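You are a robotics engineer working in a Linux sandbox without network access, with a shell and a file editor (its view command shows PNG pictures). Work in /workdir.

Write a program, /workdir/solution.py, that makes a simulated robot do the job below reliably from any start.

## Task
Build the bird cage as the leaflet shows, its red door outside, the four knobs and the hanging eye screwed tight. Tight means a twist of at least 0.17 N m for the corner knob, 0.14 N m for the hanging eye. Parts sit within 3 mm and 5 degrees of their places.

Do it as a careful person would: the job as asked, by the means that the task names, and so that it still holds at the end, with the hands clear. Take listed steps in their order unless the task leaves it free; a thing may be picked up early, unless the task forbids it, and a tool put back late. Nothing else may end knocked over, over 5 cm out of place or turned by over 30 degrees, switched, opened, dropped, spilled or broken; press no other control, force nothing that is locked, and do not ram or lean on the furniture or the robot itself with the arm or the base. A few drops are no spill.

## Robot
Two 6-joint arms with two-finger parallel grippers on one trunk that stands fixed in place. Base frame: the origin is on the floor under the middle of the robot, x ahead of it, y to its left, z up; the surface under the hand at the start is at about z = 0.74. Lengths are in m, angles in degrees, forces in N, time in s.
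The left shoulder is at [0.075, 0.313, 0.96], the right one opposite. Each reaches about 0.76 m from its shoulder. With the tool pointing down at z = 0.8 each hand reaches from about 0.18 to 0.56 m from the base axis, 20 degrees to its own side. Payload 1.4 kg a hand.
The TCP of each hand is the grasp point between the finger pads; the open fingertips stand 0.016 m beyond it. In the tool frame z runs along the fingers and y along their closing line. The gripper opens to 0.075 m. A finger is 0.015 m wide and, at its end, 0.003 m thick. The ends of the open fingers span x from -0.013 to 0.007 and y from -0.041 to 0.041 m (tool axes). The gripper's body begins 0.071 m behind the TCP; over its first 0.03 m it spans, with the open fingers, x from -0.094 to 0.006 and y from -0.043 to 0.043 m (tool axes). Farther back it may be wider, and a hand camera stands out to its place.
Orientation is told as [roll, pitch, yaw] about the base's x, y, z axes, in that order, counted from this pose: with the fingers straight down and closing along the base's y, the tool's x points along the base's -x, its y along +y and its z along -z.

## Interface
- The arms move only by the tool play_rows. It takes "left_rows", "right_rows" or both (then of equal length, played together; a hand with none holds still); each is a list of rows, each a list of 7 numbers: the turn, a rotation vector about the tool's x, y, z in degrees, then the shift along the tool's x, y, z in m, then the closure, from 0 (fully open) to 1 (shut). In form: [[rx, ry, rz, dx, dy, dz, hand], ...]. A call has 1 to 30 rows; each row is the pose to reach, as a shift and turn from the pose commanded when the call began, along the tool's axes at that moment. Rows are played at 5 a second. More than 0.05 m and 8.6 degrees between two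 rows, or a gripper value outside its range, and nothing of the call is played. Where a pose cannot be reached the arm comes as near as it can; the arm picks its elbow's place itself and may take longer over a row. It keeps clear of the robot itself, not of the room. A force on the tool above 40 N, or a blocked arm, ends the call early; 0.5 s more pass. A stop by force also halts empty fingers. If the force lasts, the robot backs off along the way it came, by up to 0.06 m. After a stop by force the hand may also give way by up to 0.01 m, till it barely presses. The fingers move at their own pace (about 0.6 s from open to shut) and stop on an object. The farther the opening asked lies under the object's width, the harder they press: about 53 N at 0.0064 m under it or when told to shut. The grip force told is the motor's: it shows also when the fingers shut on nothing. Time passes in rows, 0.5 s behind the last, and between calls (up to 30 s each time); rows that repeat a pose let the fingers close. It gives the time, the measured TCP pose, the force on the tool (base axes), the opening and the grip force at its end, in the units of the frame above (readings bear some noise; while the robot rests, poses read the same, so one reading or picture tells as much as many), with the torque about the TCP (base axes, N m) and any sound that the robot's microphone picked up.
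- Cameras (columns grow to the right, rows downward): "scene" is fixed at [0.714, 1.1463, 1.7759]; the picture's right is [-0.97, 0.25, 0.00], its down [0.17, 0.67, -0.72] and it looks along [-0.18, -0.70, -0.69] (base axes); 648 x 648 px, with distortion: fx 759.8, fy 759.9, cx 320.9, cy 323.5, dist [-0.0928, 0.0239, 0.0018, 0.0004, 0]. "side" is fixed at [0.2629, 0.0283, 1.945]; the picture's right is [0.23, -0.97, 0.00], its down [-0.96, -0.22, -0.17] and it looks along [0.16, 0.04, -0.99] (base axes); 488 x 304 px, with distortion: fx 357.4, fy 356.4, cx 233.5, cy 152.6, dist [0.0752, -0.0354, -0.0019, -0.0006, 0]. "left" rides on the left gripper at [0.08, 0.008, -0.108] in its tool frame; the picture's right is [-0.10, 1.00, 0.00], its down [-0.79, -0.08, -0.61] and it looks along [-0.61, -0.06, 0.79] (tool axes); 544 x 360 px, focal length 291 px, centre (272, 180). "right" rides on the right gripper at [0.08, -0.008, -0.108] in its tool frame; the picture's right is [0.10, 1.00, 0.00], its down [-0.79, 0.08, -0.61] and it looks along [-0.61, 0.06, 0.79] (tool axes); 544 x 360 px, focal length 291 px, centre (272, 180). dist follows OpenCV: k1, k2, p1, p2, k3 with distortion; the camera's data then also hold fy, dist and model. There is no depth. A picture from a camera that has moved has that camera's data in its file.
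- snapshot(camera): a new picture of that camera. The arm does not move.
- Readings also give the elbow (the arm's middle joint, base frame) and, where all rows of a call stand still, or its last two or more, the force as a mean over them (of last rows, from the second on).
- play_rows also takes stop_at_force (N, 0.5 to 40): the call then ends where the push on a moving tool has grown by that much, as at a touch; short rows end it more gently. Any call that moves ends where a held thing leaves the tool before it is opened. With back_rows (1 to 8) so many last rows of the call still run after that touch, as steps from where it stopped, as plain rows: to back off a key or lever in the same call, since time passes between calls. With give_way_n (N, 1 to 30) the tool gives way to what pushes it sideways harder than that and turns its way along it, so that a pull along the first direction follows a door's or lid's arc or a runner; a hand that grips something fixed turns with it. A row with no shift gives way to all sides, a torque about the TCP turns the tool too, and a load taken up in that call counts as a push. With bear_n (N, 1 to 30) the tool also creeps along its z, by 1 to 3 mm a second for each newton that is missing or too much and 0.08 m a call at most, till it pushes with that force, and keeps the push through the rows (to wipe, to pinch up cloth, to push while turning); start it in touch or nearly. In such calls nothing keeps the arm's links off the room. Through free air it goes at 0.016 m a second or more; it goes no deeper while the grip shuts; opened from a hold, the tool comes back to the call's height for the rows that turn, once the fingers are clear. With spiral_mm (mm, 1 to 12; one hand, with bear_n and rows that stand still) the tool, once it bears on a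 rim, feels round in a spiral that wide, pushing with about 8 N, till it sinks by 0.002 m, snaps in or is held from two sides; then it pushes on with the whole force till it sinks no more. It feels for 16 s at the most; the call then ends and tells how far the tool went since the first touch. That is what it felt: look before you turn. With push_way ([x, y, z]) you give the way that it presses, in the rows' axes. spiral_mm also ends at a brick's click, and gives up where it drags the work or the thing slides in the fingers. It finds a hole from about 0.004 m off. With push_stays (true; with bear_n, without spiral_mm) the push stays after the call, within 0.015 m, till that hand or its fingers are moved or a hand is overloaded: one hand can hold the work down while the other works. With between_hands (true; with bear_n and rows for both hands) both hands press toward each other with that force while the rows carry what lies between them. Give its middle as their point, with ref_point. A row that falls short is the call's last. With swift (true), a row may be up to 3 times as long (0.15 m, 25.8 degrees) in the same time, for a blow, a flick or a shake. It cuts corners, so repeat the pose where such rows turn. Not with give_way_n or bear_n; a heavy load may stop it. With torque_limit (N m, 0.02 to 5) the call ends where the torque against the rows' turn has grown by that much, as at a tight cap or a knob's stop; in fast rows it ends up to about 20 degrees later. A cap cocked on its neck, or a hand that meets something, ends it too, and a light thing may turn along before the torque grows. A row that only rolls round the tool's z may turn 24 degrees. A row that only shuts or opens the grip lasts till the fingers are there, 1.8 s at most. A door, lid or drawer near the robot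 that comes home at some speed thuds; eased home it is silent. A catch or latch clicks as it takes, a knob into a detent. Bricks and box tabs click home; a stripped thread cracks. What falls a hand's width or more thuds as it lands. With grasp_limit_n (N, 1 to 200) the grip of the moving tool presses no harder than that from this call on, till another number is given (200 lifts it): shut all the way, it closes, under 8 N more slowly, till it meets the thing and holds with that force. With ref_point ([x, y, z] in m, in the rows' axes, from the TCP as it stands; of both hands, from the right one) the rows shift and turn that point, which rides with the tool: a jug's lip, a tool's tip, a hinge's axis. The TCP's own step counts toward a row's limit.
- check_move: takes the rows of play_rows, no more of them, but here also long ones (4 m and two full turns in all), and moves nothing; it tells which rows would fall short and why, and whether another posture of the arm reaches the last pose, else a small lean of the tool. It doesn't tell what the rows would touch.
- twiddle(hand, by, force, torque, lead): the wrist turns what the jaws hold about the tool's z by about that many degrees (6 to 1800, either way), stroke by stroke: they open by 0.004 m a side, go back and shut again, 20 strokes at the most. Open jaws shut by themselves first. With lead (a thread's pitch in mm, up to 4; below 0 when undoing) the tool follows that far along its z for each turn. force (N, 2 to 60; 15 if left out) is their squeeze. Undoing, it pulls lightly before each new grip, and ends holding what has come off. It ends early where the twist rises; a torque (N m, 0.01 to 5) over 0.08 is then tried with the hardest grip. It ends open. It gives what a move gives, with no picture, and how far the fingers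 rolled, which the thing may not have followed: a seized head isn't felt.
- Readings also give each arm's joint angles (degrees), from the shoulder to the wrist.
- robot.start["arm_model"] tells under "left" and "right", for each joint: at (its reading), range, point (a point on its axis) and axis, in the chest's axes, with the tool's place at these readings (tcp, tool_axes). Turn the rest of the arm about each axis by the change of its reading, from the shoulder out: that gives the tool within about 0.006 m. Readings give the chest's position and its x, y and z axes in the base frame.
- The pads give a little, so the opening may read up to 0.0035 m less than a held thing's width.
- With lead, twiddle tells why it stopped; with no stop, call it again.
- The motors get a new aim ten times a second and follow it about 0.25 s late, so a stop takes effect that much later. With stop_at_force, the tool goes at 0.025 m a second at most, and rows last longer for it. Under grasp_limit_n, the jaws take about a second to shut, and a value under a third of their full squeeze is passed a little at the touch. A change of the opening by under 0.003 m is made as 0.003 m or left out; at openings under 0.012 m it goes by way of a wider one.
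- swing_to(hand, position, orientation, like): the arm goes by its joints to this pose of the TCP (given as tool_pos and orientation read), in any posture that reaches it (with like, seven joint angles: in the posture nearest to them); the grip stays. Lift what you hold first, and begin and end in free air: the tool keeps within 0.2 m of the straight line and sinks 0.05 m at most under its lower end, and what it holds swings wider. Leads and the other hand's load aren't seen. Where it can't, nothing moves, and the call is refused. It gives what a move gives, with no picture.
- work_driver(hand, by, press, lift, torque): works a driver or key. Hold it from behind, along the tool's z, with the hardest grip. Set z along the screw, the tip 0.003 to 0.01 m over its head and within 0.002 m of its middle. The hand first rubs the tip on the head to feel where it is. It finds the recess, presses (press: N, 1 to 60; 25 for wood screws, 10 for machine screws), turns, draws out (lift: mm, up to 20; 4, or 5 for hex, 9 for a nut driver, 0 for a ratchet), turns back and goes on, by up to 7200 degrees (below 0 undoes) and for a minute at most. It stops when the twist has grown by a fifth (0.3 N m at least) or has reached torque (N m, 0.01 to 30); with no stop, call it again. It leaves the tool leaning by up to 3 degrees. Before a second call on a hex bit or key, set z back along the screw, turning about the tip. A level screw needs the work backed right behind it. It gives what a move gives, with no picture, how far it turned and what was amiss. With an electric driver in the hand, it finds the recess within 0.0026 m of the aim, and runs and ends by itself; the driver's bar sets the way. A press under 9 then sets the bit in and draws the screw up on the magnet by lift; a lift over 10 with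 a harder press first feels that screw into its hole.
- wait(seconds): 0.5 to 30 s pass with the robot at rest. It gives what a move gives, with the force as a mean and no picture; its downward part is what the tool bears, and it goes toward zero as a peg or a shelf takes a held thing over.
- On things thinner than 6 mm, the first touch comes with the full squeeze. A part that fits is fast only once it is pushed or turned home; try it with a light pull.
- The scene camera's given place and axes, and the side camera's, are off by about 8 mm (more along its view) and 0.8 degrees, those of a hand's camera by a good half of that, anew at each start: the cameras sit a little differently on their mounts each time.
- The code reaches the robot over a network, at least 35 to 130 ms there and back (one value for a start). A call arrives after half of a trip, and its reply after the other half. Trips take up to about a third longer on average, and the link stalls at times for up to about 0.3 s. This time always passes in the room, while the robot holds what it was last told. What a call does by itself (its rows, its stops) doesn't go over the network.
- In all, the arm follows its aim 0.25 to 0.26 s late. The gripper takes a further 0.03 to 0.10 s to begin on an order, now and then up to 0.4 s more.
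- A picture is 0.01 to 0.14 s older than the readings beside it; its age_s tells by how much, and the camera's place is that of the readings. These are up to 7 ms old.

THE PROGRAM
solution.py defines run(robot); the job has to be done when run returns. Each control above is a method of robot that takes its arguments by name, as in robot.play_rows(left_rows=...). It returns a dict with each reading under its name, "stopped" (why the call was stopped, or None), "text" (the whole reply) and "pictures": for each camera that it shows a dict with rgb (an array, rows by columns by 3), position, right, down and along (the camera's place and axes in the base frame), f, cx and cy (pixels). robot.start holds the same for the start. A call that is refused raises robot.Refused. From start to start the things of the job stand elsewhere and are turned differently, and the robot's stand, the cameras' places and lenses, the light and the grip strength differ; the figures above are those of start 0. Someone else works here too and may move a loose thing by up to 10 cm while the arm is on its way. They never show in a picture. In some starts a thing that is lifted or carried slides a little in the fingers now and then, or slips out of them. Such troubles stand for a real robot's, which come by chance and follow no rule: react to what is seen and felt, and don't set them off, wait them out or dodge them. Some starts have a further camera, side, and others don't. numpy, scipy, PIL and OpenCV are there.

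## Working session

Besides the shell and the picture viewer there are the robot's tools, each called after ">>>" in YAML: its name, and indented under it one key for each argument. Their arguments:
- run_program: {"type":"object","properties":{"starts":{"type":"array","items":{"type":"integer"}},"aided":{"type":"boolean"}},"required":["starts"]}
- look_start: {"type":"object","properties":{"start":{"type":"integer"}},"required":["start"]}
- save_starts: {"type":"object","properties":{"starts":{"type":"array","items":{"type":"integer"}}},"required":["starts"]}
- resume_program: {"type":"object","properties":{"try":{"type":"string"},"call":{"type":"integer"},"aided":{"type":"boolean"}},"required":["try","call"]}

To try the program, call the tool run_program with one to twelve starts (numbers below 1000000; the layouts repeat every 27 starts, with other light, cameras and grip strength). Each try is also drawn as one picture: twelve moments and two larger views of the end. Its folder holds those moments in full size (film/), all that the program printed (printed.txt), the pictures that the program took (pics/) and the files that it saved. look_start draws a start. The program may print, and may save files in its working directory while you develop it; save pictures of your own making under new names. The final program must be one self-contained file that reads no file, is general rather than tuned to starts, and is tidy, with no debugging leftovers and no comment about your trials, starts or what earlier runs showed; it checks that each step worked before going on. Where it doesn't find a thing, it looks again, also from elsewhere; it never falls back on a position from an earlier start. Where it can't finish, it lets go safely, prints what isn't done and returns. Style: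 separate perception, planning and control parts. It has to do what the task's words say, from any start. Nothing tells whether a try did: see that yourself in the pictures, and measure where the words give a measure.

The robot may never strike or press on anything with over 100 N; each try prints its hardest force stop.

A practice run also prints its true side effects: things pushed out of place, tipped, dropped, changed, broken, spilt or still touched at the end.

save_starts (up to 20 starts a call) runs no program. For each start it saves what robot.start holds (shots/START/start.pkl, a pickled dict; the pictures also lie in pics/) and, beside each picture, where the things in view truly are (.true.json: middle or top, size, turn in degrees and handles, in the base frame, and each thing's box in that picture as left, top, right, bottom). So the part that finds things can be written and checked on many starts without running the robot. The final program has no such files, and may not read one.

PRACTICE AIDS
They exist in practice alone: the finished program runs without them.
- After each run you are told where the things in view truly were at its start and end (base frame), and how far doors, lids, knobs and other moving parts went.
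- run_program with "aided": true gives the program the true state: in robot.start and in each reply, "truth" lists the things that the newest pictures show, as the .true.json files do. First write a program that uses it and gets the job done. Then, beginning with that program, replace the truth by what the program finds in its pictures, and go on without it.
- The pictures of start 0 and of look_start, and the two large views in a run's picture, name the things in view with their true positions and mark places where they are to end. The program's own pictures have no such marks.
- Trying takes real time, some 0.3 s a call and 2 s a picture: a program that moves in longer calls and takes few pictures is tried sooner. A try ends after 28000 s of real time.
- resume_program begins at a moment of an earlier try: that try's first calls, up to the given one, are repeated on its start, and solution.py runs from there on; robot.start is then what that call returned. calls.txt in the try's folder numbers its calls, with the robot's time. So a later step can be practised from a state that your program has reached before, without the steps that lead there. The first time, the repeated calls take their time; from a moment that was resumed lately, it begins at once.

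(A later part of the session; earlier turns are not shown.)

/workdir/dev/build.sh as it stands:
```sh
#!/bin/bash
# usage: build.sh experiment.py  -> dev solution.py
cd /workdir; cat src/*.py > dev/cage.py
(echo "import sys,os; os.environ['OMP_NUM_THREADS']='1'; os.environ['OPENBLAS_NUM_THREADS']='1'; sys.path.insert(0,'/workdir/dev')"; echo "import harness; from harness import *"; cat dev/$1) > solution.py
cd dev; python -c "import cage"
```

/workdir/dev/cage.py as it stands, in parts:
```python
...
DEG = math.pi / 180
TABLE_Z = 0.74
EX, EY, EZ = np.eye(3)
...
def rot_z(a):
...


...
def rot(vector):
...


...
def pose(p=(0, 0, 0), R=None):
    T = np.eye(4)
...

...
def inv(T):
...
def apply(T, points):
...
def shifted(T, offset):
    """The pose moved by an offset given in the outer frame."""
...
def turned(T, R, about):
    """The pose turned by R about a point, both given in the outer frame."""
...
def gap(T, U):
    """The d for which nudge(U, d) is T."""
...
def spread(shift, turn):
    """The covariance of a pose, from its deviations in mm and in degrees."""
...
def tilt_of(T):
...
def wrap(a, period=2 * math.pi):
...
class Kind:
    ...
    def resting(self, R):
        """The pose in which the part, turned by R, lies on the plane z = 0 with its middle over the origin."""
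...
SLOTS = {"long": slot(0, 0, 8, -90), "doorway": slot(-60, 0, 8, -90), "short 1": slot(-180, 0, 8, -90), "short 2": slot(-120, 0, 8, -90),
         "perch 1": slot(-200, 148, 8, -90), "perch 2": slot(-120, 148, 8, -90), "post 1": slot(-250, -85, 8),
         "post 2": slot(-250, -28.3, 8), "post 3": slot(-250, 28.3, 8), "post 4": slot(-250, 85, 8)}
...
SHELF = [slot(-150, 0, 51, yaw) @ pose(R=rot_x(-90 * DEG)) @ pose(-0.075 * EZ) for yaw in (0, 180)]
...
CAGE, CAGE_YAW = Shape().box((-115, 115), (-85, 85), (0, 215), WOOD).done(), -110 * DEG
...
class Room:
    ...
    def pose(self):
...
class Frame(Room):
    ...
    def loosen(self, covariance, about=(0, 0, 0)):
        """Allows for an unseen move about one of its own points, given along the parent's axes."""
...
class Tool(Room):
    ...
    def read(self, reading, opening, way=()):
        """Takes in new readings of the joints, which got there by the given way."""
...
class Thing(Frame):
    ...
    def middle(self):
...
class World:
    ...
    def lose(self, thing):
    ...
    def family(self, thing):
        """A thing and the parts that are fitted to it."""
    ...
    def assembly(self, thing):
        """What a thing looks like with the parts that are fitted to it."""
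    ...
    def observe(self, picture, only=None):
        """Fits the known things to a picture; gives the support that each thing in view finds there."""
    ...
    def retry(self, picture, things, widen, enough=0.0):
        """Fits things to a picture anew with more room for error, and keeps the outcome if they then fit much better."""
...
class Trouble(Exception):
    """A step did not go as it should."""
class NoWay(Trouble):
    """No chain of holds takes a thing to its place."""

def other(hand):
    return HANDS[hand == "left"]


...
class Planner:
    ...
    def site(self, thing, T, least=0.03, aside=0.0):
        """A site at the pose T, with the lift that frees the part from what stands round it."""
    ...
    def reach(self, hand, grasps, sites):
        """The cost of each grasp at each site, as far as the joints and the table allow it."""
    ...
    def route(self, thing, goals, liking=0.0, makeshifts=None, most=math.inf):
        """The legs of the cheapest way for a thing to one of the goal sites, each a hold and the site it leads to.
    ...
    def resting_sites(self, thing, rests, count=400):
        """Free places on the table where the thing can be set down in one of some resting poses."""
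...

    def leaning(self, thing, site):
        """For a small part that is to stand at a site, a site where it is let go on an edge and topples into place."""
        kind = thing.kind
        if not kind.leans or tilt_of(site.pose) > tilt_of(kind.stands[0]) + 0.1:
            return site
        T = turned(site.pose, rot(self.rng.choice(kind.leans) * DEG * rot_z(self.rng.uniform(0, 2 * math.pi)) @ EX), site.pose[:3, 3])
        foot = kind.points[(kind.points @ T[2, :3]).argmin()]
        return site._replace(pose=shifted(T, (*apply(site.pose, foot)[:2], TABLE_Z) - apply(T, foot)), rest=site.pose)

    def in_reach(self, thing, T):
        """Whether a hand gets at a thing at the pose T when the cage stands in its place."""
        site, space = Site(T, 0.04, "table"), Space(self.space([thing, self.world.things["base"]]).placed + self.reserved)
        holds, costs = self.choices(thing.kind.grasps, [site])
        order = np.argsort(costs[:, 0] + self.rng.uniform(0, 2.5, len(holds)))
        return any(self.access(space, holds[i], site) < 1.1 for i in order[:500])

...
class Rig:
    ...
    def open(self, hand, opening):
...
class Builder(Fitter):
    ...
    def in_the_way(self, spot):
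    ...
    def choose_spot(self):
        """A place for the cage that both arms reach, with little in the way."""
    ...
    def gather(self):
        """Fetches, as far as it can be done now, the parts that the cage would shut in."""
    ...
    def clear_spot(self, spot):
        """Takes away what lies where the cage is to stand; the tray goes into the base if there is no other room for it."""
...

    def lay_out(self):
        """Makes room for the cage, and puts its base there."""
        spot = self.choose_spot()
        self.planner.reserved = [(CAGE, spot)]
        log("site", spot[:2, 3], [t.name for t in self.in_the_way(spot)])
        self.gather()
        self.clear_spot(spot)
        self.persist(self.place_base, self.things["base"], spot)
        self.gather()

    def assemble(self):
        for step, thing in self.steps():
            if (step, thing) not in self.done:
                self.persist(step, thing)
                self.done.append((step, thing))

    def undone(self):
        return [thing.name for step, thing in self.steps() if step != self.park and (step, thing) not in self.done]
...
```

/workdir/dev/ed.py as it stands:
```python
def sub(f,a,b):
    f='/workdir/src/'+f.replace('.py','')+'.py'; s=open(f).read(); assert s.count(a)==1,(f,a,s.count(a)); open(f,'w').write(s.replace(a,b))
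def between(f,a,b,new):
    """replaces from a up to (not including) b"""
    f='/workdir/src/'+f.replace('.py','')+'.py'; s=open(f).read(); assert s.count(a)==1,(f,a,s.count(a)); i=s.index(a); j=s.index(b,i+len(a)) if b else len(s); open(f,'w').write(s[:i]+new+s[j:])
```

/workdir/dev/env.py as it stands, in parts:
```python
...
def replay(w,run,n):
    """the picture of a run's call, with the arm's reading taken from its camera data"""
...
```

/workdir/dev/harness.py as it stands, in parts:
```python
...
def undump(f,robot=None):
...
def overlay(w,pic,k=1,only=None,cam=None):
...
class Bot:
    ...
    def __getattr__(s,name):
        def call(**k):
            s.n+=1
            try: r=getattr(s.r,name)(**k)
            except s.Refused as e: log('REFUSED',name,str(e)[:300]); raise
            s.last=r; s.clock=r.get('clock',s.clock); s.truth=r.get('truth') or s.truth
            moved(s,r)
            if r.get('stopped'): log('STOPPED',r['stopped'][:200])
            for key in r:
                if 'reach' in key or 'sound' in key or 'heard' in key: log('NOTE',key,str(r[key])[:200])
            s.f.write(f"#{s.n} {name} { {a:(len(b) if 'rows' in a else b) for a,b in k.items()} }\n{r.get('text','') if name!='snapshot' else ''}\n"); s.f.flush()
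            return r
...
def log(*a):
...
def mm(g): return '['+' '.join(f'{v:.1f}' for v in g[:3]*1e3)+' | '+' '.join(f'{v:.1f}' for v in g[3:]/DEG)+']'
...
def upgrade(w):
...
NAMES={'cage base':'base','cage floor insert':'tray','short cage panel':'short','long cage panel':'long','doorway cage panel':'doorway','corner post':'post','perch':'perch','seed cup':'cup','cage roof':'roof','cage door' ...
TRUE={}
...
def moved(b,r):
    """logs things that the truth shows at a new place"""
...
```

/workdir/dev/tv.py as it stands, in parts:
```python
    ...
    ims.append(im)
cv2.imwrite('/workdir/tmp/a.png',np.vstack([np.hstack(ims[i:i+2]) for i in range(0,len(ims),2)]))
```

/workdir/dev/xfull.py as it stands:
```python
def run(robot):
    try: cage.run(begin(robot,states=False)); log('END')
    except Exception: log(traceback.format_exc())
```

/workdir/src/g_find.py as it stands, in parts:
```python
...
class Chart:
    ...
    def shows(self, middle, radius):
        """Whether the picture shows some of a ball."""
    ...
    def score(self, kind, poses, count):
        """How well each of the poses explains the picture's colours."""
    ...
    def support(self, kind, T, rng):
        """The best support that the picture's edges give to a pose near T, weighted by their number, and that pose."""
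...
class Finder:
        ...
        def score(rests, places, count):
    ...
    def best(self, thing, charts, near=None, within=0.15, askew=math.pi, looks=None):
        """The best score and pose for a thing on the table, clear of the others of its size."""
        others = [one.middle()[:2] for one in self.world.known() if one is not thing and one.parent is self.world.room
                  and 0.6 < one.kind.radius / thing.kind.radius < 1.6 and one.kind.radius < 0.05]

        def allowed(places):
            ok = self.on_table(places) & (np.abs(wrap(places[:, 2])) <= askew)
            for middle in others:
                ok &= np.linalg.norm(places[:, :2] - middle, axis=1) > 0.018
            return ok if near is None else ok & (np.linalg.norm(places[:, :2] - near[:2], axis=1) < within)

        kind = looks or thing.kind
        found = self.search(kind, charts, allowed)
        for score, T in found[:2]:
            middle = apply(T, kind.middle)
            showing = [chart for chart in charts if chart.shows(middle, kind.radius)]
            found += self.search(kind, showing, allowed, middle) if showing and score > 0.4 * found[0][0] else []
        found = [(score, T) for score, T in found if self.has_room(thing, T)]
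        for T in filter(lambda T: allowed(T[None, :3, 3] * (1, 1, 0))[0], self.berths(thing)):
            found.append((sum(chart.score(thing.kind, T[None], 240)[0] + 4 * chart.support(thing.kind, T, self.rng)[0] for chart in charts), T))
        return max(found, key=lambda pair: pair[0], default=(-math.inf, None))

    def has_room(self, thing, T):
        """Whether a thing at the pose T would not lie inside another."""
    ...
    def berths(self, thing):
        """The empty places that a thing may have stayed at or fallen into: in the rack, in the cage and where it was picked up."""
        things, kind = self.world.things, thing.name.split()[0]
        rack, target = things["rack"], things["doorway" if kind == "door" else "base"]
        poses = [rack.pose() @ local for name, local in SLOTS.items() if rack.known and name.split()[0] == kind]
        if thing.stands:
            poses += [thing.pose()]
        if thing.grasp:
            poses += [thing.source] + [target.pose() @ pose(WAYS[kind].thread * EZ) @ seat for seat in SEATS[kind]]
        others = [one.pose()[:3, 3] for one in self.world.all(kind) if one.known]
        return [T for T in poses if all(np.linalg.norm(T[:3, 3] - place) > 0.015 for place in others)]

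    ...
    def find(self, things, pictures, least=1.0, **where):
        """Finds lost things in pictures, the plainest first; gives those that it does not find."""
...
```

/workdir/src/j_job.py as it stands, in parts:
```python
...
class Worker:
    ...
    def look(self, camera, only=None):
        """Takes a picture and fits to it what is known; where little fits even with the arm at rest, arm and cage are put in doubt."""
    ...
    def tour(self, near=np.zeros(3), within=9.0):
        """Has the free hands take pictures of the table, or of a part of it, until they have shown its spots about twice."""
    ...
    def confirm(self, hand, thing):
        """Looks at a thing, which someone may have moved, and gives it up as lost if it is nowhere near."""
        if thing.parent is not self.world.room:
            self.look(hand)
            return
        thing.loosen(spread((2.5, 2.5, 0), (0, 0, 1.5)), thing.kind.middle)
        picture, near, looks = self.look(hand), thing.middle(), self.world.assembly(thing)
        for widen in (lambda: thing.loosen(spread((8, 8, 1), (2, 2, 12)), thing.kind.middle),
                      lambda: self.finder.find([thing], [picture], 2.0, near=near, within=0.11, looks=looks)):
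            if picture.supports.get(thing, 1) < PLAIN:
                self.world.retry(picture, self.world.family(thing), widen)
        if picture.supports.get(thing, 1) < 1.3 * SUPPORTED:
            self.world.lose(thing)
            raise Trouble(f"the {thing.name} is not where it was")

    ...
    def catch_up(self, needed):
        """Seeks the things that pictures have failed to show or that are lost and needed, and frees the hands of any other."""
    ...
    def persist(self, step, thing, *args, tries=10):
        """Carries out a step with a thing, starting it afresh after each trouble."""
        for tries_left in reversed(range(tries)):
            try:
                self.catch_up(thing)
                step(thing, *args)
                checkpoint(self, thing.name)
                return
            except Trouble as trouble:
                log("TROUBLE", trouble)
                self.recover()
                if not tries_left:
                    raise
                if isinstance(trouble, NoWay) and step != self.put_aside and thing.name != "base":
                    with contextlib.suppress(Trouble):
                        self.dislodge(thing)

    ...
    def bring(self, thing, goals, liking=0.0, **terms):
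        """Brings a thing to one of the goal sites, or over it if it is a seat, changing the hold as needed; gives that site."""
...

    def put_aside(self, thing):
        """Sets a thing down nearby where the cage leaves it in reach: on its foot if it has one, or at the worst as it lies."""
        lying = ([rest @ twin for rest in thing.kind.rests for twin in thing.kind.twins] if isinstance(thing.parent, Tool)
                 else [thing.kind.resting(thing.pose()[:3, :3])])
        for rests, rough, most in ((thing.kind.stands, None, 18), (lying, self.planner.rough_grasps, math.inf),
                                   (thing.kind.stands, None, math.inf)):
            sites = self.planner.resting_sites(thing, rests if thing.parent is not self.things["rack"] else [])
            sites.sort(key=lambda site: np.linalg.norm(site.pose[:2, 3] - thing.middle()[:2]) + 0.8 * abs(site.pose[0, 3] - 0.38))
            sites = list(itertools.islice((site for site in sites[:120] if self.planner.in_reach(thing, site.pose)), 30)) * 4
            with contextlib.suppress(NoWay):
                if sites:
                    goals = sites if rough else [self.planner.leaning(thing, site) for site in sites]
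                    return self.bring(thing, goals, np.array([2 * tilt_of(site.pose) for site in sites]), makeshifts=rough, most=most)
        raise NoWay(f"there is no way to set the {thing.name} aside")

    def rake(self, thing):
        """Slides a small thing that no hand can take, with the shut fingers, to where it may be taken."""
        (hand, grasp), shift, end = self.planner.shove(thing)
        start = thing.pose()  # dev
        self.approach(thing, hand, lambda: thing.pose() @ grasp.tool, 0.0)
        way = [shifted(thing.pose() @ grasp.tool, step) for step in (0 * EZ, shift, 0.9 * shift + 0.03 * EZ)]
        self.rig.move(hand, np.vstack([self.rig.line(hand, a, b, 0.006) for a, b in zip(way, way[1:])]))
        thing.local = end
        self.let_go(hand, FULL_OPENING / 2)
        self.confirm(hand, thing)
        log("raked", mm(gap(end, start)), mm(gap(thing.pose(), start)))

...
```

```bash
cd /workdir/dev; cat > e.py <<'E'
from ed import *
sub('g_find','''        poses = [rack.pose() @ local for name, local in SLOTS.items() if rack.known and name.split()[0] == kind]
        if thing.stands:
            poses += [thing.pose()]
''','''        poses = [thing.pose()] + [rack.pose() @ local for name, local in SLOTS.items() if rack.known and name.split()[0] == kind]
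''')
sub('g_find','''chart.score(thing.kind, T[None], 240)[0] + 4 * chart.support(thing.kind, T, self.rng)[0]''','''chart.score(kind, T[None], 240)[0] + 4 * chart.support(kind, T, self.rng)[0]''')
between('h_plan','    def leaning(','    def in_reach(','''    def tipped(self, thing, site, lean, height=0.0):
        """A site at which a part is let go leaning some way, just over the table, so that it topples to another site."""
        points = thing.kind.points
        T = turned(site.pose, rot(lean * rot_z(self.rng.uniform(0, 2 * math.pi)) @ EX), site.pose[:3, 3])
        foot = points[(points @ T[2, :3]).argmin()]
        return site._replace(pose=shifted(T, (*apply(site.pose, foot)[:2], TABLE_Z + height) - apply(T, foot)), rest=site.pose)

    def leaning(self, thing, site):
        """For a part that is to stand at a site, a site with one of the leans that it rights by itself."""
        upright = thing.kind.leans and tilt_of(site.pose) < tilt_of(thing.kind.stands[0]) + 0.1
        return self.tipped(thing, site, self.rng.choice(thing.kind.leans) * DEG) if upright else site

''')
between('j_job','    def put_aside(','    def rake(','''    def spare_sites(self, thing, rests):
        """Free sites near a thing where the cage leaves it in reach."""
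        sites = self.planner.resting_sites(thing, rests if thing.parent is not self.things["rack"] else [])
        sites.sort(key=lambda site: np.linalg.norm(site.pose[:2, 3] - thing.middle()[:2]) + 0.8 * abs(site.pose[0, 3] - 0.38))
        return list(itertools.islice((site for site in sites[:120] if self.planner.in_reach(thing, site.pose)), 30)) * 4

    def put_aside(self, thing):
        """Sets a thing down nearby: on its foot if it has one, else as it lies, and a small one at the worst as it is held."""
        kind, planner, held = thing.kind, self.planner, isinstance(thing.parent, Tool)
        lying = [rest @ twin for rest in kind.rests for twin in kind.twins] if held else [kind.resting(thing.pose()[:3, :3])]
        for rests, rough, most in ((kind.stands, None, 18), (lying, planner.rough_grasps, math.inf), (kind.stands, None, math.inf)):
            with contextlib.suppress(NoWay):
                if sites := self.spare_sites(thing, rests):
                    goals = sites if rough else [planner.leaning(thing, site) for site in sites]
                    return self.bring(thing, goals, np.array([2 * tilt_of(site.pose) for site in sites]), makeshifts=rough, most=most)
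        if held and kind.radius < 0.06 and (sites := self.spare_sites(thing, lying) * 8):
            leans, heights = self.world.rng.uniform(0, (60 * DEG, 0.015), (len(sites), 2)).T
            return self.bring(thing, [planner.tipped(thing, *terms) for terms in zip(sites, leans, heights)], 2 * leans + 200 * heights)
        raise NoWay(f"there is no way to set the {thing.name} aside")

''')
between('l_job','    def lay_out(','    def assemble(','''    def lay_out(self):
        """Makes room for the cage, and puts its base there; takes it back if something has come to lie under it."""
        base, spot = self.things["base"], self.choose_spot()
        self.planner.reserved, origin = [(CAGE, spot)], base.pose()
        log("site", spot[:2, 3], [t.name for t in self.in_the_way(spot)])
        self.gather()
        for _ in range(3):
            self.clear_spot(spot)
            self.persist(self.place_base, base, spot)
            if tilt_of(base.pose()) < 2 * DEG:
                return self.gather()
            self.persist(self.place_base, base, origin)
            self.tour()
            self.catch_up(base)
        raise Trouble("the base does not stand level")

''')
E
python e.py; python - <<'E'
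import re
s=open('/workdir/dev/harness.py').read()
s=s.replace('''            moved(s,r)
''','''            moved(s,r); posts(r)
''')
s+='''
POSTS={}
def posts(r):
    t=r.get('truth')
    if not t: return
    t=t['things'] if isinstance(t,dict) else t
    for o in t:
        if NAMES.get(o['name'])=='base': TRUE['base']=o
    b=TRUE.get('base'); old=dict(POSTS)
    if not b or not any(NAMES.get(o['name'])=='base' for o in t): return
    for o in t:
        if NAMES.get(o['name'])=='post':
            yb=b['yaw']*DEG; yb+=round(wrap(CAGE_YAW-yb)/math.pi)*math.pi
            rel=rot_z(-yb)@(np.array(o['centre'])-b['centre'])
            if np.abs(np.abs(rel)-(.1,.07,.003)).max()<.004: POSTS[(int(rel[0]>0),int(rel[1]>0))]=round(wrap(o['yaw']*DEG-yb,math.pi/2)/DEG)
    if POSTS!=old: log('POSTS',[POSTS.get(k) for k in((0,0),(0,1),(1,0),(1,1))],b['yaw'])
'''
open('/workdir/dev/harness.py','w').write(s)
E
./build.sh xfull.py; ls ../runs/044_start121/ck | tail -8; grep -v "^    see" ../runs/044_start121/log.txt | tail -22 | cut -c1-170; cat env.py
```

```text
T248.pkl
T250.pkl
T252.pkl
T53.pkl
T58.pkl
T94.pkl
T97.pkl
T98.pkl
[242] TROUBLE there is no way to set the knob 2 aside
[244] route knob 2 18 NONE
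[244] route knob 2 inf NONE
[244] route knob 2 inf NONE
[244] TROUBLE there is no way to set the knob 2 aside
[246] route knob 2 18 NONE
[246] route knob 2 inf NONE
[246] route knob 2 inf NONE
[246] TROUBLE there is no way to set the knob 2 aside
[248] route knob 2 18 NONE
[248] route knob 2 inf NONE
[248] route knob 2 inf NONE
[248] TROUBLE there is no way to set the knob 2 aside
[250] route knob 2 18 NONE
[250] route knob 2 inf NONE
[250] route knob 2 inf NONE
[250] TROUBLE there is no way to set the knob 2 aside
[252] route knob 2 18 NONE
[252] route knob 2 inf NONE
[252] route knob 2 inf NONE
[252] TROUBLE there is no way to set the knob 2 aside
[256] END
import os
os.environ['OMP_NUM_THREADS']='1';os.environ['OPENBLAS_NUM_THREADS']='1'
import glob,pickle,json,time,sys
_s=''.join(open(f).read() for f in sorted(glob.glob('/workdir/src/*.py')))
if open('/workdir/dev/cage.py').read()!=_s: open(f'/tmp/c{os.getpid()}','w').write(_s); os.system(f'cp /tmp/c{os.getpid()} /workdir/dev/c{os.getpid()}; mv /workdir/dev/c{os.getpid()} /workdir/dev/cage.py')
import cage,harness
from harness import *
np.set_printoptions(precision=2,suppress=True,linewidth=200)
from mont import mont
def start_of(n): return pickle.load(open(f'/workdir/shots/{n}/start.pkl','rb'))
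def reading_of(d,h):
    T=pose(d[h+'_tool_pos'],Rotation.from_euler('xyz',d[h+'_orientation'],degrees=True).as_matrix()@TOOL_DOWN)
    return Kinematics(h).inverse(T)
def world_of(d):
    w=World()
    for h in HANDS: w.tools[h].read(reading_of(d,h),d[h+'_opening']); w.tools[h].lash[:]=0
    return w
def truth(start):
    T={}
    for f in glob.glob(f'/workdir/shots/{start}/pics/*.true.json'):
        for t in json.load(open(f))['things']: T[(t['name'],tuple(t['centre']))]=t
    nm={'cage base':'base','cage floor insert':'tray','short cage panel':'short','long cage panel':'long','doorway cage panel':'doorway','corner post':'post','perch':'perch','seed cup':'cup','cage roof':'roof','cage door':'door'}
    return [(nm[t['name']],t) for t in T.values()]
def ideal(rack=(.63,.33)):
    w=World()
    def put(n,T,par=None): t=w.things[n]; t.reset(par or w.room,T,ON_TABLE); t.known=True; return t
    r=put('rack',flat_pose(*rack,0)); put('table',pose((.0055,-.264,0)),r); put('leaflet',flat_pose(rack[0]+.13,rack[1]-.31,0))
    for n,T in SLOTS.items(): put(n,T,r)
    for t in w.tools.values(): t.arm.foot[:3,:3]=np.eye(3)
    w.put=put; P=Planner(w); P.surveyed=True
    return w,P
def replay(w,run,n):
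    """the picture of a run's call, with the arm's reading taken from its camera data"""
    d=glob.glob(f'/workdir/runs/{run}*')[0]; calls=[int(l[1:].split()[0]) for l in open(d+'/trace.txt') if l[0]=='#' and ' snapshot ' in l]
    fs=sorted((f for f in glob.glob(d+'/pics/*.png') if not f.split('/')[-1].startswith('000')),key=lambda f:int(f.split('/')[-1].split('_')[0]))
    if len(fs)!=len(calls): print('COUNT',len(fs),len(calls))
    f=fs[calls.index(n)]; cam=f[:-4].split('_')[-1]; j=json.load(open(f[:-4]+'.json')); j['rgb']=cv2.imread(f)[...,::-1].copy()
    if cam in HANDS:
        k=Kinematics(cam); w.tools[cam].read(k.inverse(Picture(j).given@inv(k.mount)),w.tools[cam].opening)
    return w.world.take(cam,j)
```

```bash
cd /workdir/dev; cat > t.py <<'E'
from env import *
cage.log=lambda *a:print(*a); cage.mm=mm; cage.show=show; cage.tru=lambda *a:''
w=upgrade(undump('/workdir/runs/044_start121/ck/T242.pkl'))
k=w.things['knob 2']; print(k.parent, mm(gap(k.local,np.eye(4))))
def bring(thing,goals,liking=0,**t):
    legs=w.planner.route(thing,goals,liking,**t); s=legs[-1][1]; print(tilt_of(s.pose)/DEG,s.pose[:3,3],(thing.kind.points@s.pose[2,:3]).min()+s.pose[2,3]-TABLE_Z); return s
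w.bring=bring
t=time.time(); w.put_aside(k); print(time.time()-t)
E
python t.py; grep -n "doorway" ../runs/044_start117/log.txt | grep -v "    see" | head -20 | cut -c1-150; ls ../runs/044_start117/ck | sort -n | tr '\n' ' '
```

```text
<cage.Tool object at 0x7f73c0010590> [11.1 0.2 4.9 | -3.7 -35.3 -0.5]
route knob 2 18 NONE
route knob 2 inf NONE
route knob 2 inf NONE
route knob 2 3.6 l[-8,0,3]p46>table
99.09240110396762 [0.51 0.15 0.76] 0.003253019133753199
31.61404037475586
749:[597] route doorway 3.2 l[0,0,104]p15>rack
761:[614]    retry 1 doorway 0.32 0.32
763:[614]    retry 1 doorway 0.32 0
764:[614] CHECKPOINT doorway 1442s 1533r 231c 365M 267m
851:[666] route doorway 7.6 l[0,0,104]p90>air r[0,0,144]p60>seat
854:[669]    retry 1 doorway 0.28 0.29
855:[669]    score doorway 5.1 [486. 181. 824.] 0
857:[669]    retry 1 doorway 0.28 0.63
858:[669] TROUBLE the doorway is not as it was thought to be
860:[675] route doorway 1.0 l[0,0,144]p60>seat
863:[678]    retry 1 doorway 0.21 0.2
864:[678]    score doorway 2.7 [555. 250. 755.] 90
866:[678]    retry 1 doorway 0.21 0.46
867:[678] TROUBLE the doorway is not as it was thought to be
869:[681] route doorway 14.6 l[0,0,104]p102>air r[-88,0,77]p99>air l[0,0,144]p60>seat
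872:[685]    retry 1 doorway 0.12 0.13
873:[685]    score doorway 3.0 [578. 279. 824.] 0
875:[685]    retry 1 doorway 0.12 0.07
876:[685] TROUBLE the doorway is not where it was
899:[741]    score doorway 5.6 [337. -99. 839.] 0
T1018.pkl T105.pkl T107.pkl T108.pkl T1119.pkl T1217.pkl T1314.pkl T1405.pkl T147.pkl T1503.pkl T1600.pkl T1705.pkl T1800.pkl T256.pkl T269.pkl T283.pkl T285.pkl T669.pkl T67.pkl T678.pkl T685.pkl T750.pkl T772.pkl T79.pkl T917.pkl 52.pkl 67.pkl 105.pkl 124.pkl 147.pkl 164.pkl 179.pkl 198.pkl 214.pkl 237.pkl 250.pkl 262.pkl 274.pkl 291.pkl 313.pkl 327.pkl 344.pkl 356.pkl 379.pkl 393.pkl 411.pkl 425.pkl 463.pkl 476.pkl 494.pkl 505.pkl 522.pkl 536.pkl 555.pkl 580.pkl 597.pkl 614.pkl 625.pkl 666.pkl 849.pkl 871.pkl 901.pkl 
```

```bash
cd /workdir/dev; cat > t.py <<'E'
from env import *
cage.log=lambda *a:print(*a); cage.mm=mm; cage.show=show; cage.tru=lambda *a:''
for n in (669,678,685):
  w=upgrade(undump('/workdir/runs/044_start117/ck/666.pkl'))
  k=w.things['doorway']; print(n,k.middle()*1000,tilt_of(k.pose())/DEG)
  pic=replay(w,'044_start117',n); w.rig.snapshot=lambda c:pic; w.rig.rest=lambda:None
  try: w.confirm(pic.name,k)
  except Trouble as e: print(e)
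  print(k.middle()*1000,tilt_of(k.pose())/DEG,pic.supports.get(k))
  cv2.imwrite(f'/workdir/tmp/b{n}.png',overlay(w.world,pic)[...,::-1])
cv2.imwrite('/workdir/tmp/a.png',np.hstack([cv2.imread(f'/workdir/tmp/b{n}.png') for n in (669,678,685)]))
E
python t.py
```

```text
669 [476.18 281.6  794.83] 90.14524680927202
   retry 1 doorway 0.28 0.29
   score doorway 4.0 [487. 181. 824.] 0
   retry 1 doorway 0.28 0.63
[486.81 180.5  823.53] 0.4418293944627051 0.6292806755124843
678 [476.18 281.6  794.83] 90.14524680927202
[475.2  280.83 794.81] 90.12741077463043 0.7303029514403093
685 [476.18 281.6  794.83] 90.14524680927202
   retry 1 doorway 0.26 0.27
   score doorway 3.6 [477. 281. 795.] 90
   retry 1 doorway 0.26 0.27
[476.69 281.32 794.73] 90.12803432135236 0.2627887253555575
```

View /workdir/tmp/a.png

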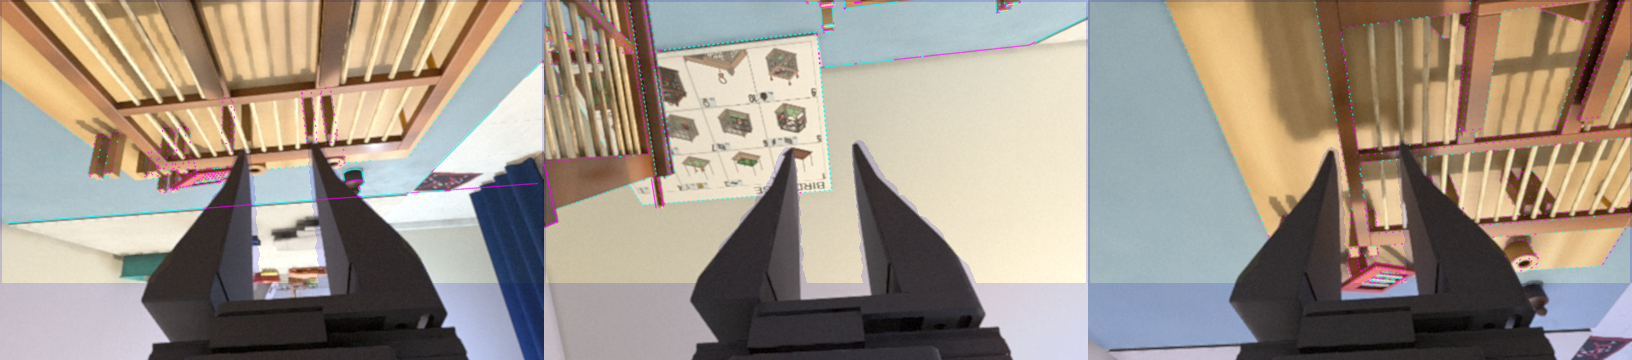

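```bash
cd /workdir/dev; cat > t.py <<'E'
from env import *
cage.log=lambda *a:print(*a); cage.mm=mm; cage.show=show; cage.tru=lambda *a:''
ims=[]
for n in (669,685):
  w=upgrade(undump('/workdir/runs/044_start117/ck/666.pkl'))
  k=w.things['doorway']
  pic=replay(w,'044_start117',n); w.rig.snapshot=lambda c:pic; w.rig.rest=lambda:None
  k.loosen(spread((2.5, 2.5, 0), (0, 0, 1.5)), k.kind.middle)
  w.look(pic.name); print({t.name:round(v,2) for t,v in pic.supports.items()}, mm(gap(inv(w.things['rack'].pose())@k.pose(),SHELF[0])),mm(gap(inv(w.things['rack'].pose())@k.pose(),SHELF[1])))
  ims.append(overlay(w.world,pic,3,['doorway'])[:700,:,::-1])
cv2.imwrite('/workdir/tmp/a.png',np.vstack(ims))
E
python t.py; for r in ../runs/044*; do grep -A400 "route doorway.*>rack" $r/log.txt | grep "    see" | grep -o "see [0-9]* [a-z]* .*doorway:[0-9.]*" | sed 's/see [0-9]* //; s/ .*doorway//' | sed -n 2,14p | tr '\n' ' '; echo; done
```

```text
{'rack': 0.5, 'table': 0.8, 'door': 0.23, 'knob 2': 0.37, 'doorway': 0.28} [-0.5 0.4 0.1 | -0.2 -0.3 0.2] [-0.5 -149.6 0.1 | 0.5 -0.4 -179.8]
{'rack': 0.54, 'door': 0.24, 'doorway': 0.26} [-0.1 -0.6 -0.1 | -0.1 -0.4 0.2] [-0.1 -150.6 -0.1 | 0.7 -0.2 -179.8]
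left:0.55 left:0.53 left:0.39 left:0.38 left:0.73 left:0.52 right:0.63 right:0.13 right:0.25 left:0.38 left:0.38 left:0.38 left:0.52 
left:0.55 left:0.54 left:0.39 left:0.37 right:0.47 right:0.27 right:0.31 right:0.33 right:0.30 left:0.34 left:0.33 left:0.33 left:0.43 
left:0.60 left:0.59 left:0.43 left:0.39 right:0.31 right:0.25 right:0.28 right:0.26 right:0.31 left:0.42 left:0.44 left:0.48 left:0.58 
left:0.54 left:0.49 left:0.34 left:0.32 left:0.32 right:0.27 right:0.30 right:0.31 right:0.23 right:0.25 right:0.24 right:0.28 right:0.31 
left:0.58 left:0.40 left:0.14 left:0.10 left:0.28 left:0.37 left:0.83 right:0.30 right:0.31 right:0.29 right:0.30 right:0.29 left:0.37 

left:0.57 left:0.59 left:0.40 left:0.37 right:0.28 right:0.28 right:0.29 right:0.29 right:0.28 left:0.36 left:0.38 left:0.39 left:0.57 
left:0.56 left:0.54 left:0.41 left:0.35 left:0.42 left:0.59 right:0.27 right:0.36 right:0.40 right:0.40 left:0.32 left:0.33 left:0.10 

left:0.58 left:0.52 left:0.40 left:0.37 right:0.59 right:0.38 right:0.44 right:0.41 right:0.42 left:0.28 left:0.28 left:0.16 left:0.29 
left:0.59 left:0.57 left:0.36 left:0.34 right:0.67 right:0.29 right:0.30 right:0.36 right:0.37 left:0.37 left:0.39 left:0.40 left:0.57 
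left:0.59 left:0.59 left:0.38 left:0.42 left:0.30 left:0.30 left:0.25 left:0.29 left:0.29 left:0.22 left:0.44 left:0.60 right:0.39 
```

View /workdir/tmp/a.png

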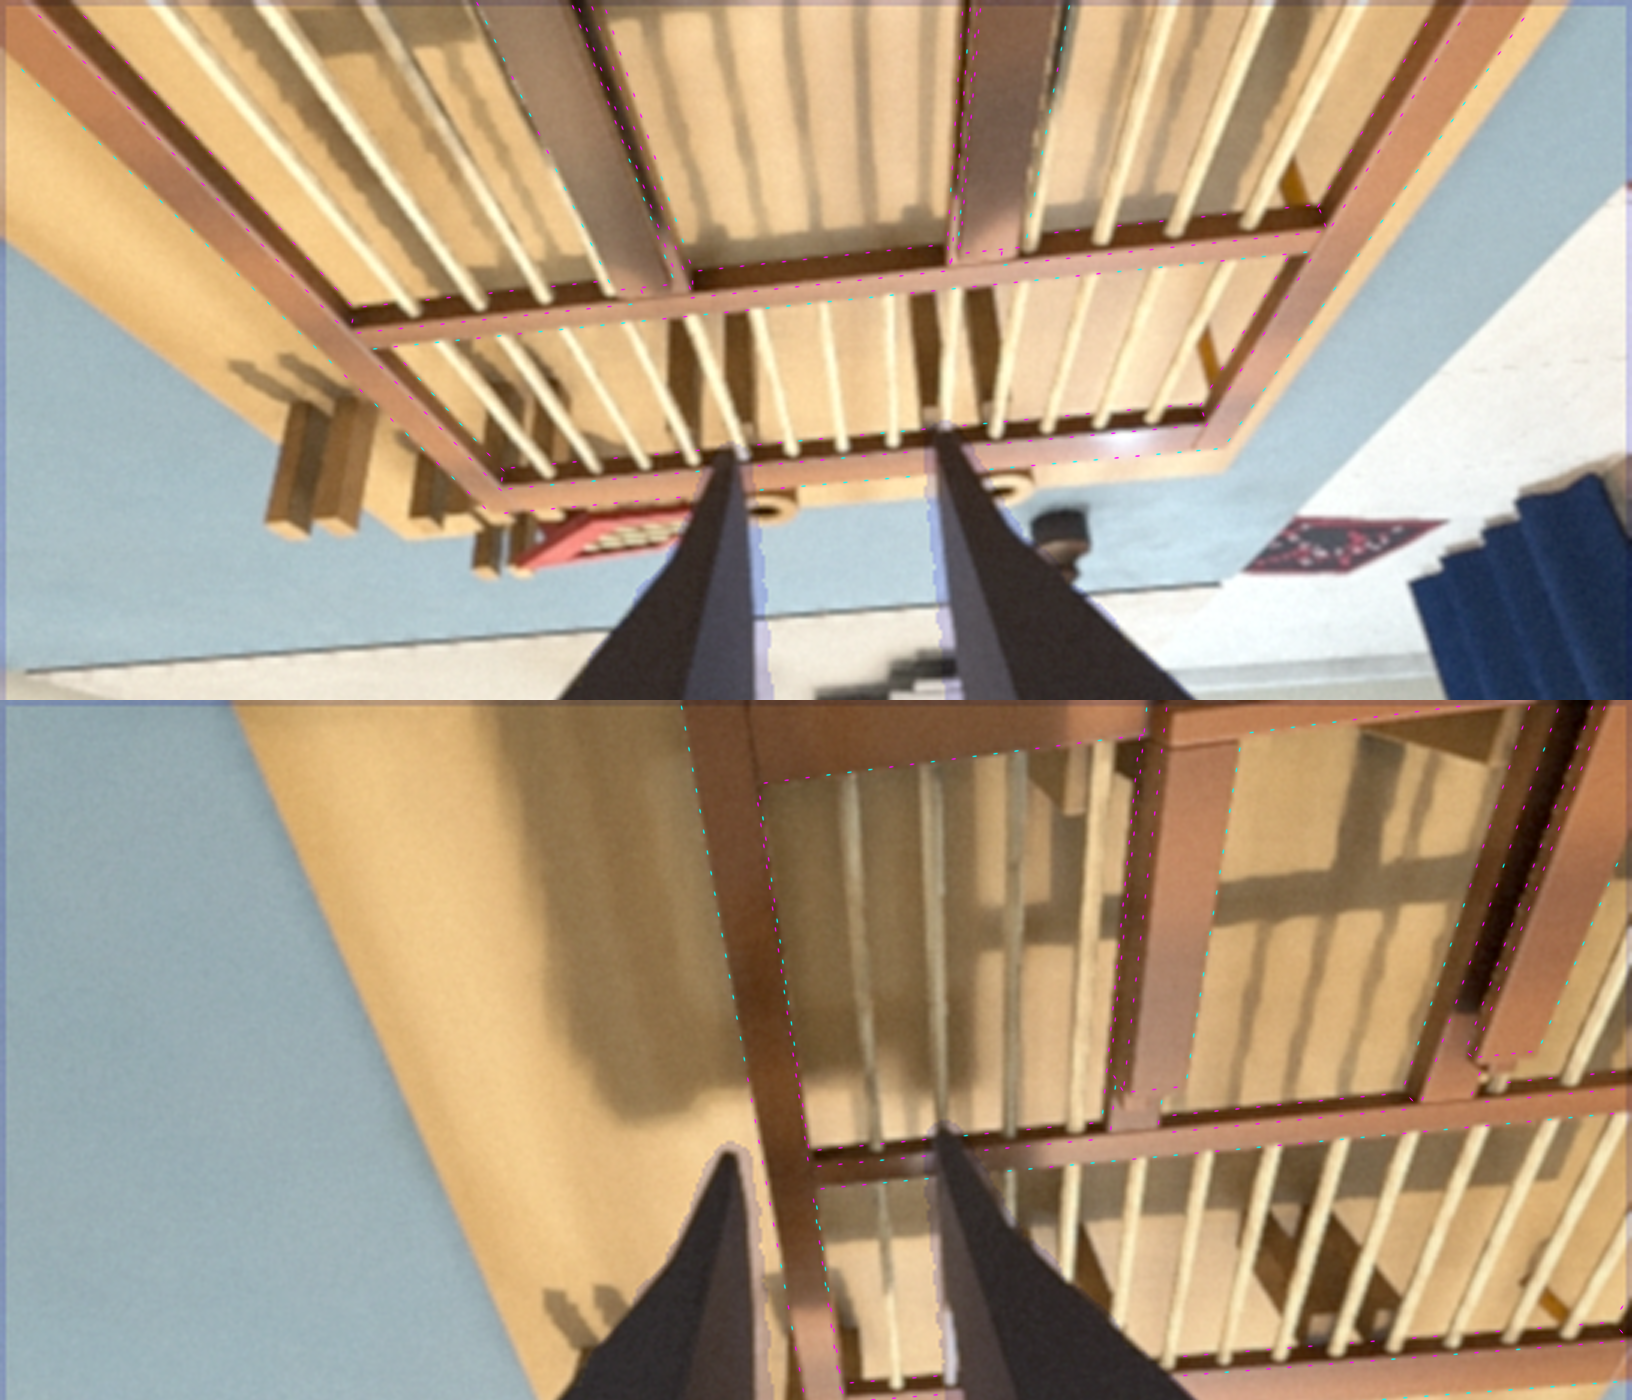

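```bash
cd /workdir/dev; grep -h "MOVED" ../runs/04[0-4]*/log.txt | awk '{print $3}' | sort | uniq -c; cat > e.py <<'E'
from ed import *
sub('g_find','''        found = [(score, T) for score, T in found if self.has_room(thing, T)]
''','''        found = [(score, T) for score, T in found
                 if self.has_room(thing, T) and any(chart.shows(apply(T, kind.middle), 0.02) for chart in charts)]
''')
sub('j_job','''        for widen in (lambda: thing.loosen(spread((8, 8, 1), (2, 2, 12)), thing.kind.middle),
                      lambda: self.finder.find([thing], [picture], 2.0, near=near, within=0.11, looks=looks)):
            if picture.supports.get(thing, 1) < PLAIN:
                self.world.retry(picture, self.world.family(thing), widen)
''','''        shelved = apply(thing.pose(), thing.kind.points)[:, 2].min() > TABLE_Z + 0.04
        if picture.supports.get(thing, 1) < PLAIN:
            self.world.retry(picture, family, lambda: thing.loosen(spread((8, 8, 1), (2, 2, 12)), thing.kind.middle))
        if picture.supports.get(thing, 1) < PLAIN and not shelved:
            self.world.retry(picture, family, lambda: self.finder.find([thing], [picture], 2.0, near=near, within=0.11, looks=looks))
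''')
sub('j_job','''        picture, near, looks = self.look(hand), thing.middle(), self.world.assembly(thing)
''','''        picture, near, family, looks = self.look(hand), thing.middle(), self.world.family(thing), self.world.assembly(thing)
''')
sub('j_job','''        if picture.supports.get(thing, 1) < 1.3 * SUPPORTED:
            self.world.lose(thing)''','''        if picture.supports.get(thing, 1) < (0.8 if shelved else 1.3) * SUPPORTED:
            self.world.lose(thing)''')
sub('j_job','''            except Trouble as trouble:
                log("TROUBLE", trouble)''','''            except FAULTS as trouble:
                log("TROUBLE", trouble, "" if isinstance(trouble, Trouble) else __import__("traceback").format_exc())''')
sub('h_plan','''def other(hand):''','''FAULTS = (Trouble, ValueError, IndexError)  # the last two come from computations that find no answer


def other(hand):''')
E
python e.py; grep -n "suppress(Trouble)\|except Trouble" ../src/*.py | cut -c1-120
```

```text
     62 base
     11 cup
     55 door
     11 doorway
      6 long
      7 perch
     24 post
      2 roof
      5 short
     18 tray
../src/j_job.py:200:            with contextlib.suppress(Trouble):
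../src/j_job.py:216:                with contextlib.suppress(Trouble):
../src/j_job.py:239:                    with contextlib.suppress(Trouble):
../src/l_job.py:35:                with contextlib.suppress(Trouble):
../src/l_job.py:41:            with contextlib.suppress(Trouble):
../src/l_job.py:132:            with contextlib.suppress(Trouble):
../src/l_job.py:138:            except Trouble:
../src/l_job.py:139:                with contextlib.suppress(Trouble):
../src/l_job.py:151:    except Trouble as trouble:
```

```bash
cd /workdir/dev; sed -i 's/contextlib.suppress(Trouble)/contextlib.suppress(*FAULTS)/; s/except Trouble:/except FAULTS:/; s/except Trouble as trouble/except FAULTS as trouble/' ../src/j_job.py ../src/l_job.py; for r in ../runs/044*; do echo $(basename $r) $(grep CHECKPOINT $r/log.txt | tail -1) pics $(ls $r/pics/*.png | wc -l) obs $(grep -c "    see" $r/log.txt) T $(grep -c TROUBLE $r/log.txt); done; cat > t.py <<'E'
from env import *
cage.log=lambda *a:0; cage.mm=mm; cage.show=show; cage.tru=lambda *a:''
w=upgrade(undump('/workdir/runs/044_start117/ck/597.pkl'))
for n in (600,603,):
  pass
calls=[int(l[1:].split()[0]) for l in open('/workdir/runs/044_start117/trace.txt') if l[0]=='#' and ' snapshot ' in l]
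import cProfile,pstats
for n in [c for c in calls if c>597][:2]:
  t=time.time(); pic=replay(w,'044_start117',n); t1=time.time(); w.world.observe(pic); t2=time.time(); overlay(w.world,pic); print(n,t1-t,t2-t1,time.time()-t2)
E
python t.py
```

```text
044_start112 [1297] CHECKPOINT eye 3375s 3182r 290c 363M 237m pics 485 obs 610 T 5
044_start113 [1419] CHECKPOINT eye 3529s 3242r 292c 359M 245m pics 573 obs 713 T 3
044_start115 [1230] CHECKPOINT eye 3365s 3068r 263c 425M 267m pics 446 obs 533 T 3
044_start117 [901] CHECKPOINT over 2252s 1961r 316c 365M 252m pics 708 obs 776 T 22
044_start118 [1321] CHECKPOINT eye 3613s 3310r 288c 374M 240m pics 489 obs 641 T 4
044_start121 [193] CHECKPOINT base 551s 812r 137c 337M 209m pics 94 obs 98 T 29
044_start122 [618] CHECKPOINT door 1468s 1425r 195c 348M 238m pics 254 obs 310 T 2
044_start123 [1542] CHECKPOINT eye 4294s 4009r 542c 440M 269m pics 567 obs 736 T 17
044_start124 [904] CHECKPOINT over 2120s 1761r 223c 379M 266m pics 444 obs 476 T 26
044_start132 [1379] CHECKPOINT eye 3529s 3293r 293c 339M 203m pics 530 obs 699 T 9
044_start133 [1257] CHECKPOINT eye 3326s 3083r 258c 351M 249m pics 453 obs 569 T 3
044_start150 [1409] CHECKPOINT eye 3800s 3684r 403c 396M 260m pics 530 obs 678 T 7
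601 0.02089667320251465 0.02263665199279785 0.027125120162963867
603 0.01938605308532715 0.022630929946899414 0.02658820152282715
```

```bash
cd /workdir/runs; ls -d 0* | cut -d_ -f1 | uniq -c | tail -12 | tr '\n' ' '; echo; for r in 03[5-9]_* 04*; do [ -f $r/log.txt ] && grep -v "^    see" $r/log.txt | grep -A1 "STOPPED.*left the tool" | grep -v "stroke\|STOPPED\|^--\|extra\|NOTE" | sed "s/^/$r /" | cut -c1-130; done | head -30; grep -h "TROUBLE" 04[34]*/log.txt | sed 's/^\[[0-9]*\] //; s/ [1-4]\b//' | cut -c1-80| sort | uniq -c | sort -rn | head -40
```

```text
      9 033      12 034       4 035       4 036       8 037       5 038      10 039      12 040       8 041       1 042      12 043      12 044 
036_start28 [499] TROUBLE the left arm was stopped: stopped in row 6 (left hand): the held thing left the tool; the commanded pose
040_start54 [575] TROUBLE the right arm was stopped: stopped in row 13 (right hand): the held thing left the tool; the commanded p
040_start65 [1065] TROUBLE the left arm was stopped: stopped in row 4 (left hand): the held thing left the tool; the commanded pos
040_start85 [145] TROUBLE the left arm was stopped: stopped in row 7 (left hand): the held thing left the tool; the commanded pose
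040_start85 [176] TROUBLE the left arm was stopped: stopped in row 14 (left hand): the held thing left the tool; the commanded pos
040_start85 [223] TROUBLE the left arm was stopped: stopped in row 16 (left hand): the held thing left the tool; the commanded pos
041_start95 [662] at [0.2 1.8 0.1 | -0.1 -0.2 0.4] -31.6
044_start132 [128] TROUBLE the left arm was stopped: stopped in row 9 (left hand): the held thing left the tool; the commanded pos
044_start133 [674] TROUBLE the right arm was stopped: stopped in row 8 (right hand): the held thing left the tool; the commanded p
     40 TROUBLE no finger gets under the door
     29 TROUBLE there is no way to set the knob aside
     15 TROUBLE there is no way to bring the door to its place
      9 TROUBLE there is no way to bring the post to its place
      9 TROUBLE the door is not to be seen
      8 TROUBLE there is no way to set the tray aside
      8 TROUBLE there is no way to set the post aside
      7 TROUBLE the knob is not as it was thought to be
      7 TROUBLE the door does not sit in the fingers as planned
      6 TROUBLE the tray does not go in
      5 TROUBLE there is no way to bring the knob to its place
      4 TROUBLE the left arm was stopped: it would meet the robot
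      4 TROUBLE the eye does not go in
      3 TROUBLE there is no way to bring the eye to its place
      3 TROUBLE the knob is not where it was
      3 TROUBLE the doorway is not where it was
      2 TROUBLE the doorway is not as it was thought to be
      1 TROUBLE the tray is not down in its seat
      1 TROUBLE the roof does not sit in the fingers as planned
      1 TROUBLE the right arm was stopped: stopped in row 8 (right hand): the held thing
      1 TROUBLE the right arm was stopped: it would meet the robot
      1 TROUBLE the post is not in its seat
      1 TROUBLE the left hand missed the knob
      1 TROUBLE the left hand does not get to the knob
      1 TROUBLE the left arm was stopped: stopped in row 9 (left hand): the held thing l
      1 TROUBLE the knob has turned in the fingers
      1 TROUBLE the knob does not sit in the fingers as planned
      1 TROUBLE the knob does not go in
      1 TROUBLE the eye is not as it was thought to be
      1 TROUBLE the eye has turned in the fingers
      1 TROUBLE the door is not in its seat
      1 TROUBLE the door is not as it was thought to be
      1 TROUBLE the cage does not show where it was thought to be
```

```bash
cd /workdir/runs; for x in 036_start28:499 040_start54:575 040_start65:1065 040_start85:145 044_start132:128 044_start133:674; do r=${x%:*}; n=${x#*:}; echo "== $r"; grep -v "^    see" $r/log.txt | grep -B4 -A7 "^\[$n\] TROUBLE" | grep "route\|found\|score\|MOVED\|NOTE\|TROUBLE" | cut -c1-140; done; grep -h "CHECKPOINT\|TROUBLE" 044_start123/log.txt | cut -c1-90 | grep -B1 -A1 TROUBLE | head -50
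```

```text
== 036_start28
[499] TROUBLE the left arm was stopped: stopped in row 6 (left hand): the held thing left the tool; the commanded pose is now the measured o
[500] MOVED doorway [475. 378. 796.] 179.0 90 from estimate 9000
[557]    score doorway 3.1 [ 594. -148.  755.] 84
[557] found doorway [ 593.73 -147.76  754.64] [479.21 379.36 822.96] 84
[557] route doorway inf NONE
[557] TROUBLE there is no way to bring the doorway to its place
== 040_start54
[575] TROUBLE the right arm was stopped: stopped in row 13 (right hand): the held thing left the tool; the commanded pose is now the measure
[578] MOVED doorway [355.  25. 919.] -139.0 74 from estimate 9000
[581] MOVED doorway [264.  46. 739.] 147.0 86 from estimate 9000
[581] NOTE heard thud
[582] MOVED doorway [260.  59. 680.] 14.0 92 from estimate 9000
[583] MOVED doorway [267. 117.  35.] 168.0 106 from estimate 9000
[583] NOTE heard thud
== 040_start65
[1056] route knob 1 18 NONE
[1056] route knob 1 8.3 l[3,3,21]p54>table
[1065] TROUBLE the left arm was stopped: stopped in row 4 (left hand): the held thing left the tool; the commanded pose is now the measured 
[1083]    score knob 1 14.8 [715.  25. 755.] 0
[1083] found knob 1 [715.07  24.68 755.05] [694.18  40.69 757.87] 0
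[1083] route knob 1 inf NONE
[1083] TROUBLE there is no way to bring the knob 1 to its place
== 040_start85
[145] TROUBLE the left arm was stopped: stopped in row 7 (left hand): the held thing left the tool; the commanded pose is now the measured o
[147] MOVED tray [ 342. -125.  753.] -82.0 0 from estimate 9000
[163]    score tray 31.5 [ 337. -125.  753.] 0
[163] found tray [ 337.37 -124.73  753.  ] [ 361.51 -119.98  804.91] 0
[163] route tray 1.5 l[-28,-22,19]p45>seat
== 044_start132
[128] TROUBLE the left arm was stopped: stopped in row 9 (left hand): the held thing left the tool; the commanded pose is now the measured o
[130] MOVED tray [446. -77. 758.] -96.0 5 from estimate 9000
[148]    score tray 41.3 [448. -80. 753.] 0
[148] found tray [447.79 -80.21 753.  ] [489.66 -82.85 889.57] 0
[148] route tray 2.6 l[-28,-22,19]p30>seat
== 044_start133
[674] TROUBLE the right arm was stopped: stopped in row 8 (right hand): the held thing left the tool; the commanded pose is now the measured
[695]    score roof 41.6 [ 608. -135.  772.] 0
[695] found roof [ 607.9  -134.68  771.5 ] [ 611.85 -136.    909.14] 0
[695] route roof 2.4 r[-24,0,47]p45>seat
[73] CHECKPOINT knob 1 264s 571r 105c 305M 205m
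[77] TROUBLE the knob 2 is not as it was thought to be
[98] CHECKPOINT knob 2 383s 905r 194c 305M 252m
--
[146] CHECKPOINT cup 1 496s 986r 204c 305M 230m
[158] TROUBLE there is no way to set the tray aside
[159] TROUBLE there is no way to set the tray aside
[172] CHECKPOINT over 562s 1032r 213c 305M 266m
--
[232] CHECKPOINT base 706s 1124r 230c 305M 266m
[235] TROUBLE the knob 2 is not as it was thought to be
[244] TROUBLE the knob 2 is not as it was thought to be
[250] TROUBLE the knob 2 is not as it was thought to be
[252] CHECKPOINT tray 813s 1250r 282c 305M 233m
--
[667] CHECKPOINT doorway 1695s 1818r 352c 381M 268m
[667] TROUBLE there is no way to bring the door to its place
[681] TROUBLE the door does not sit in the fingers as planned
[725] CHECKPOINT over 1834s 1899r 361c 381M 269m
--
[792] CHECKPOINT roof 1969s 1994r 378c 381M 269m
[792] TROUBLE there is no way to bring the knob 4 to its place
[804] TROUBLE the left hand missed the knob 4
[824] TROUBLE the knob 4 is not where it was
[842] TROUBLE there is no way to bring the knob 4 to its place
[846] TROUBLE the knob 4 is not as it was thought to be
[848] TROUBLE there is no way to bring the knob 4 to its place
[855] TROUBLE the knob 4 is not where it was
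[877] TROUBLE the knob 4 is not as it was thought to be
[879] TROUBLE there is no way to bring the knob 4 to its place
[896] CHECKPOINT knob 4 2318s 2215r 468c 440M 212m
```

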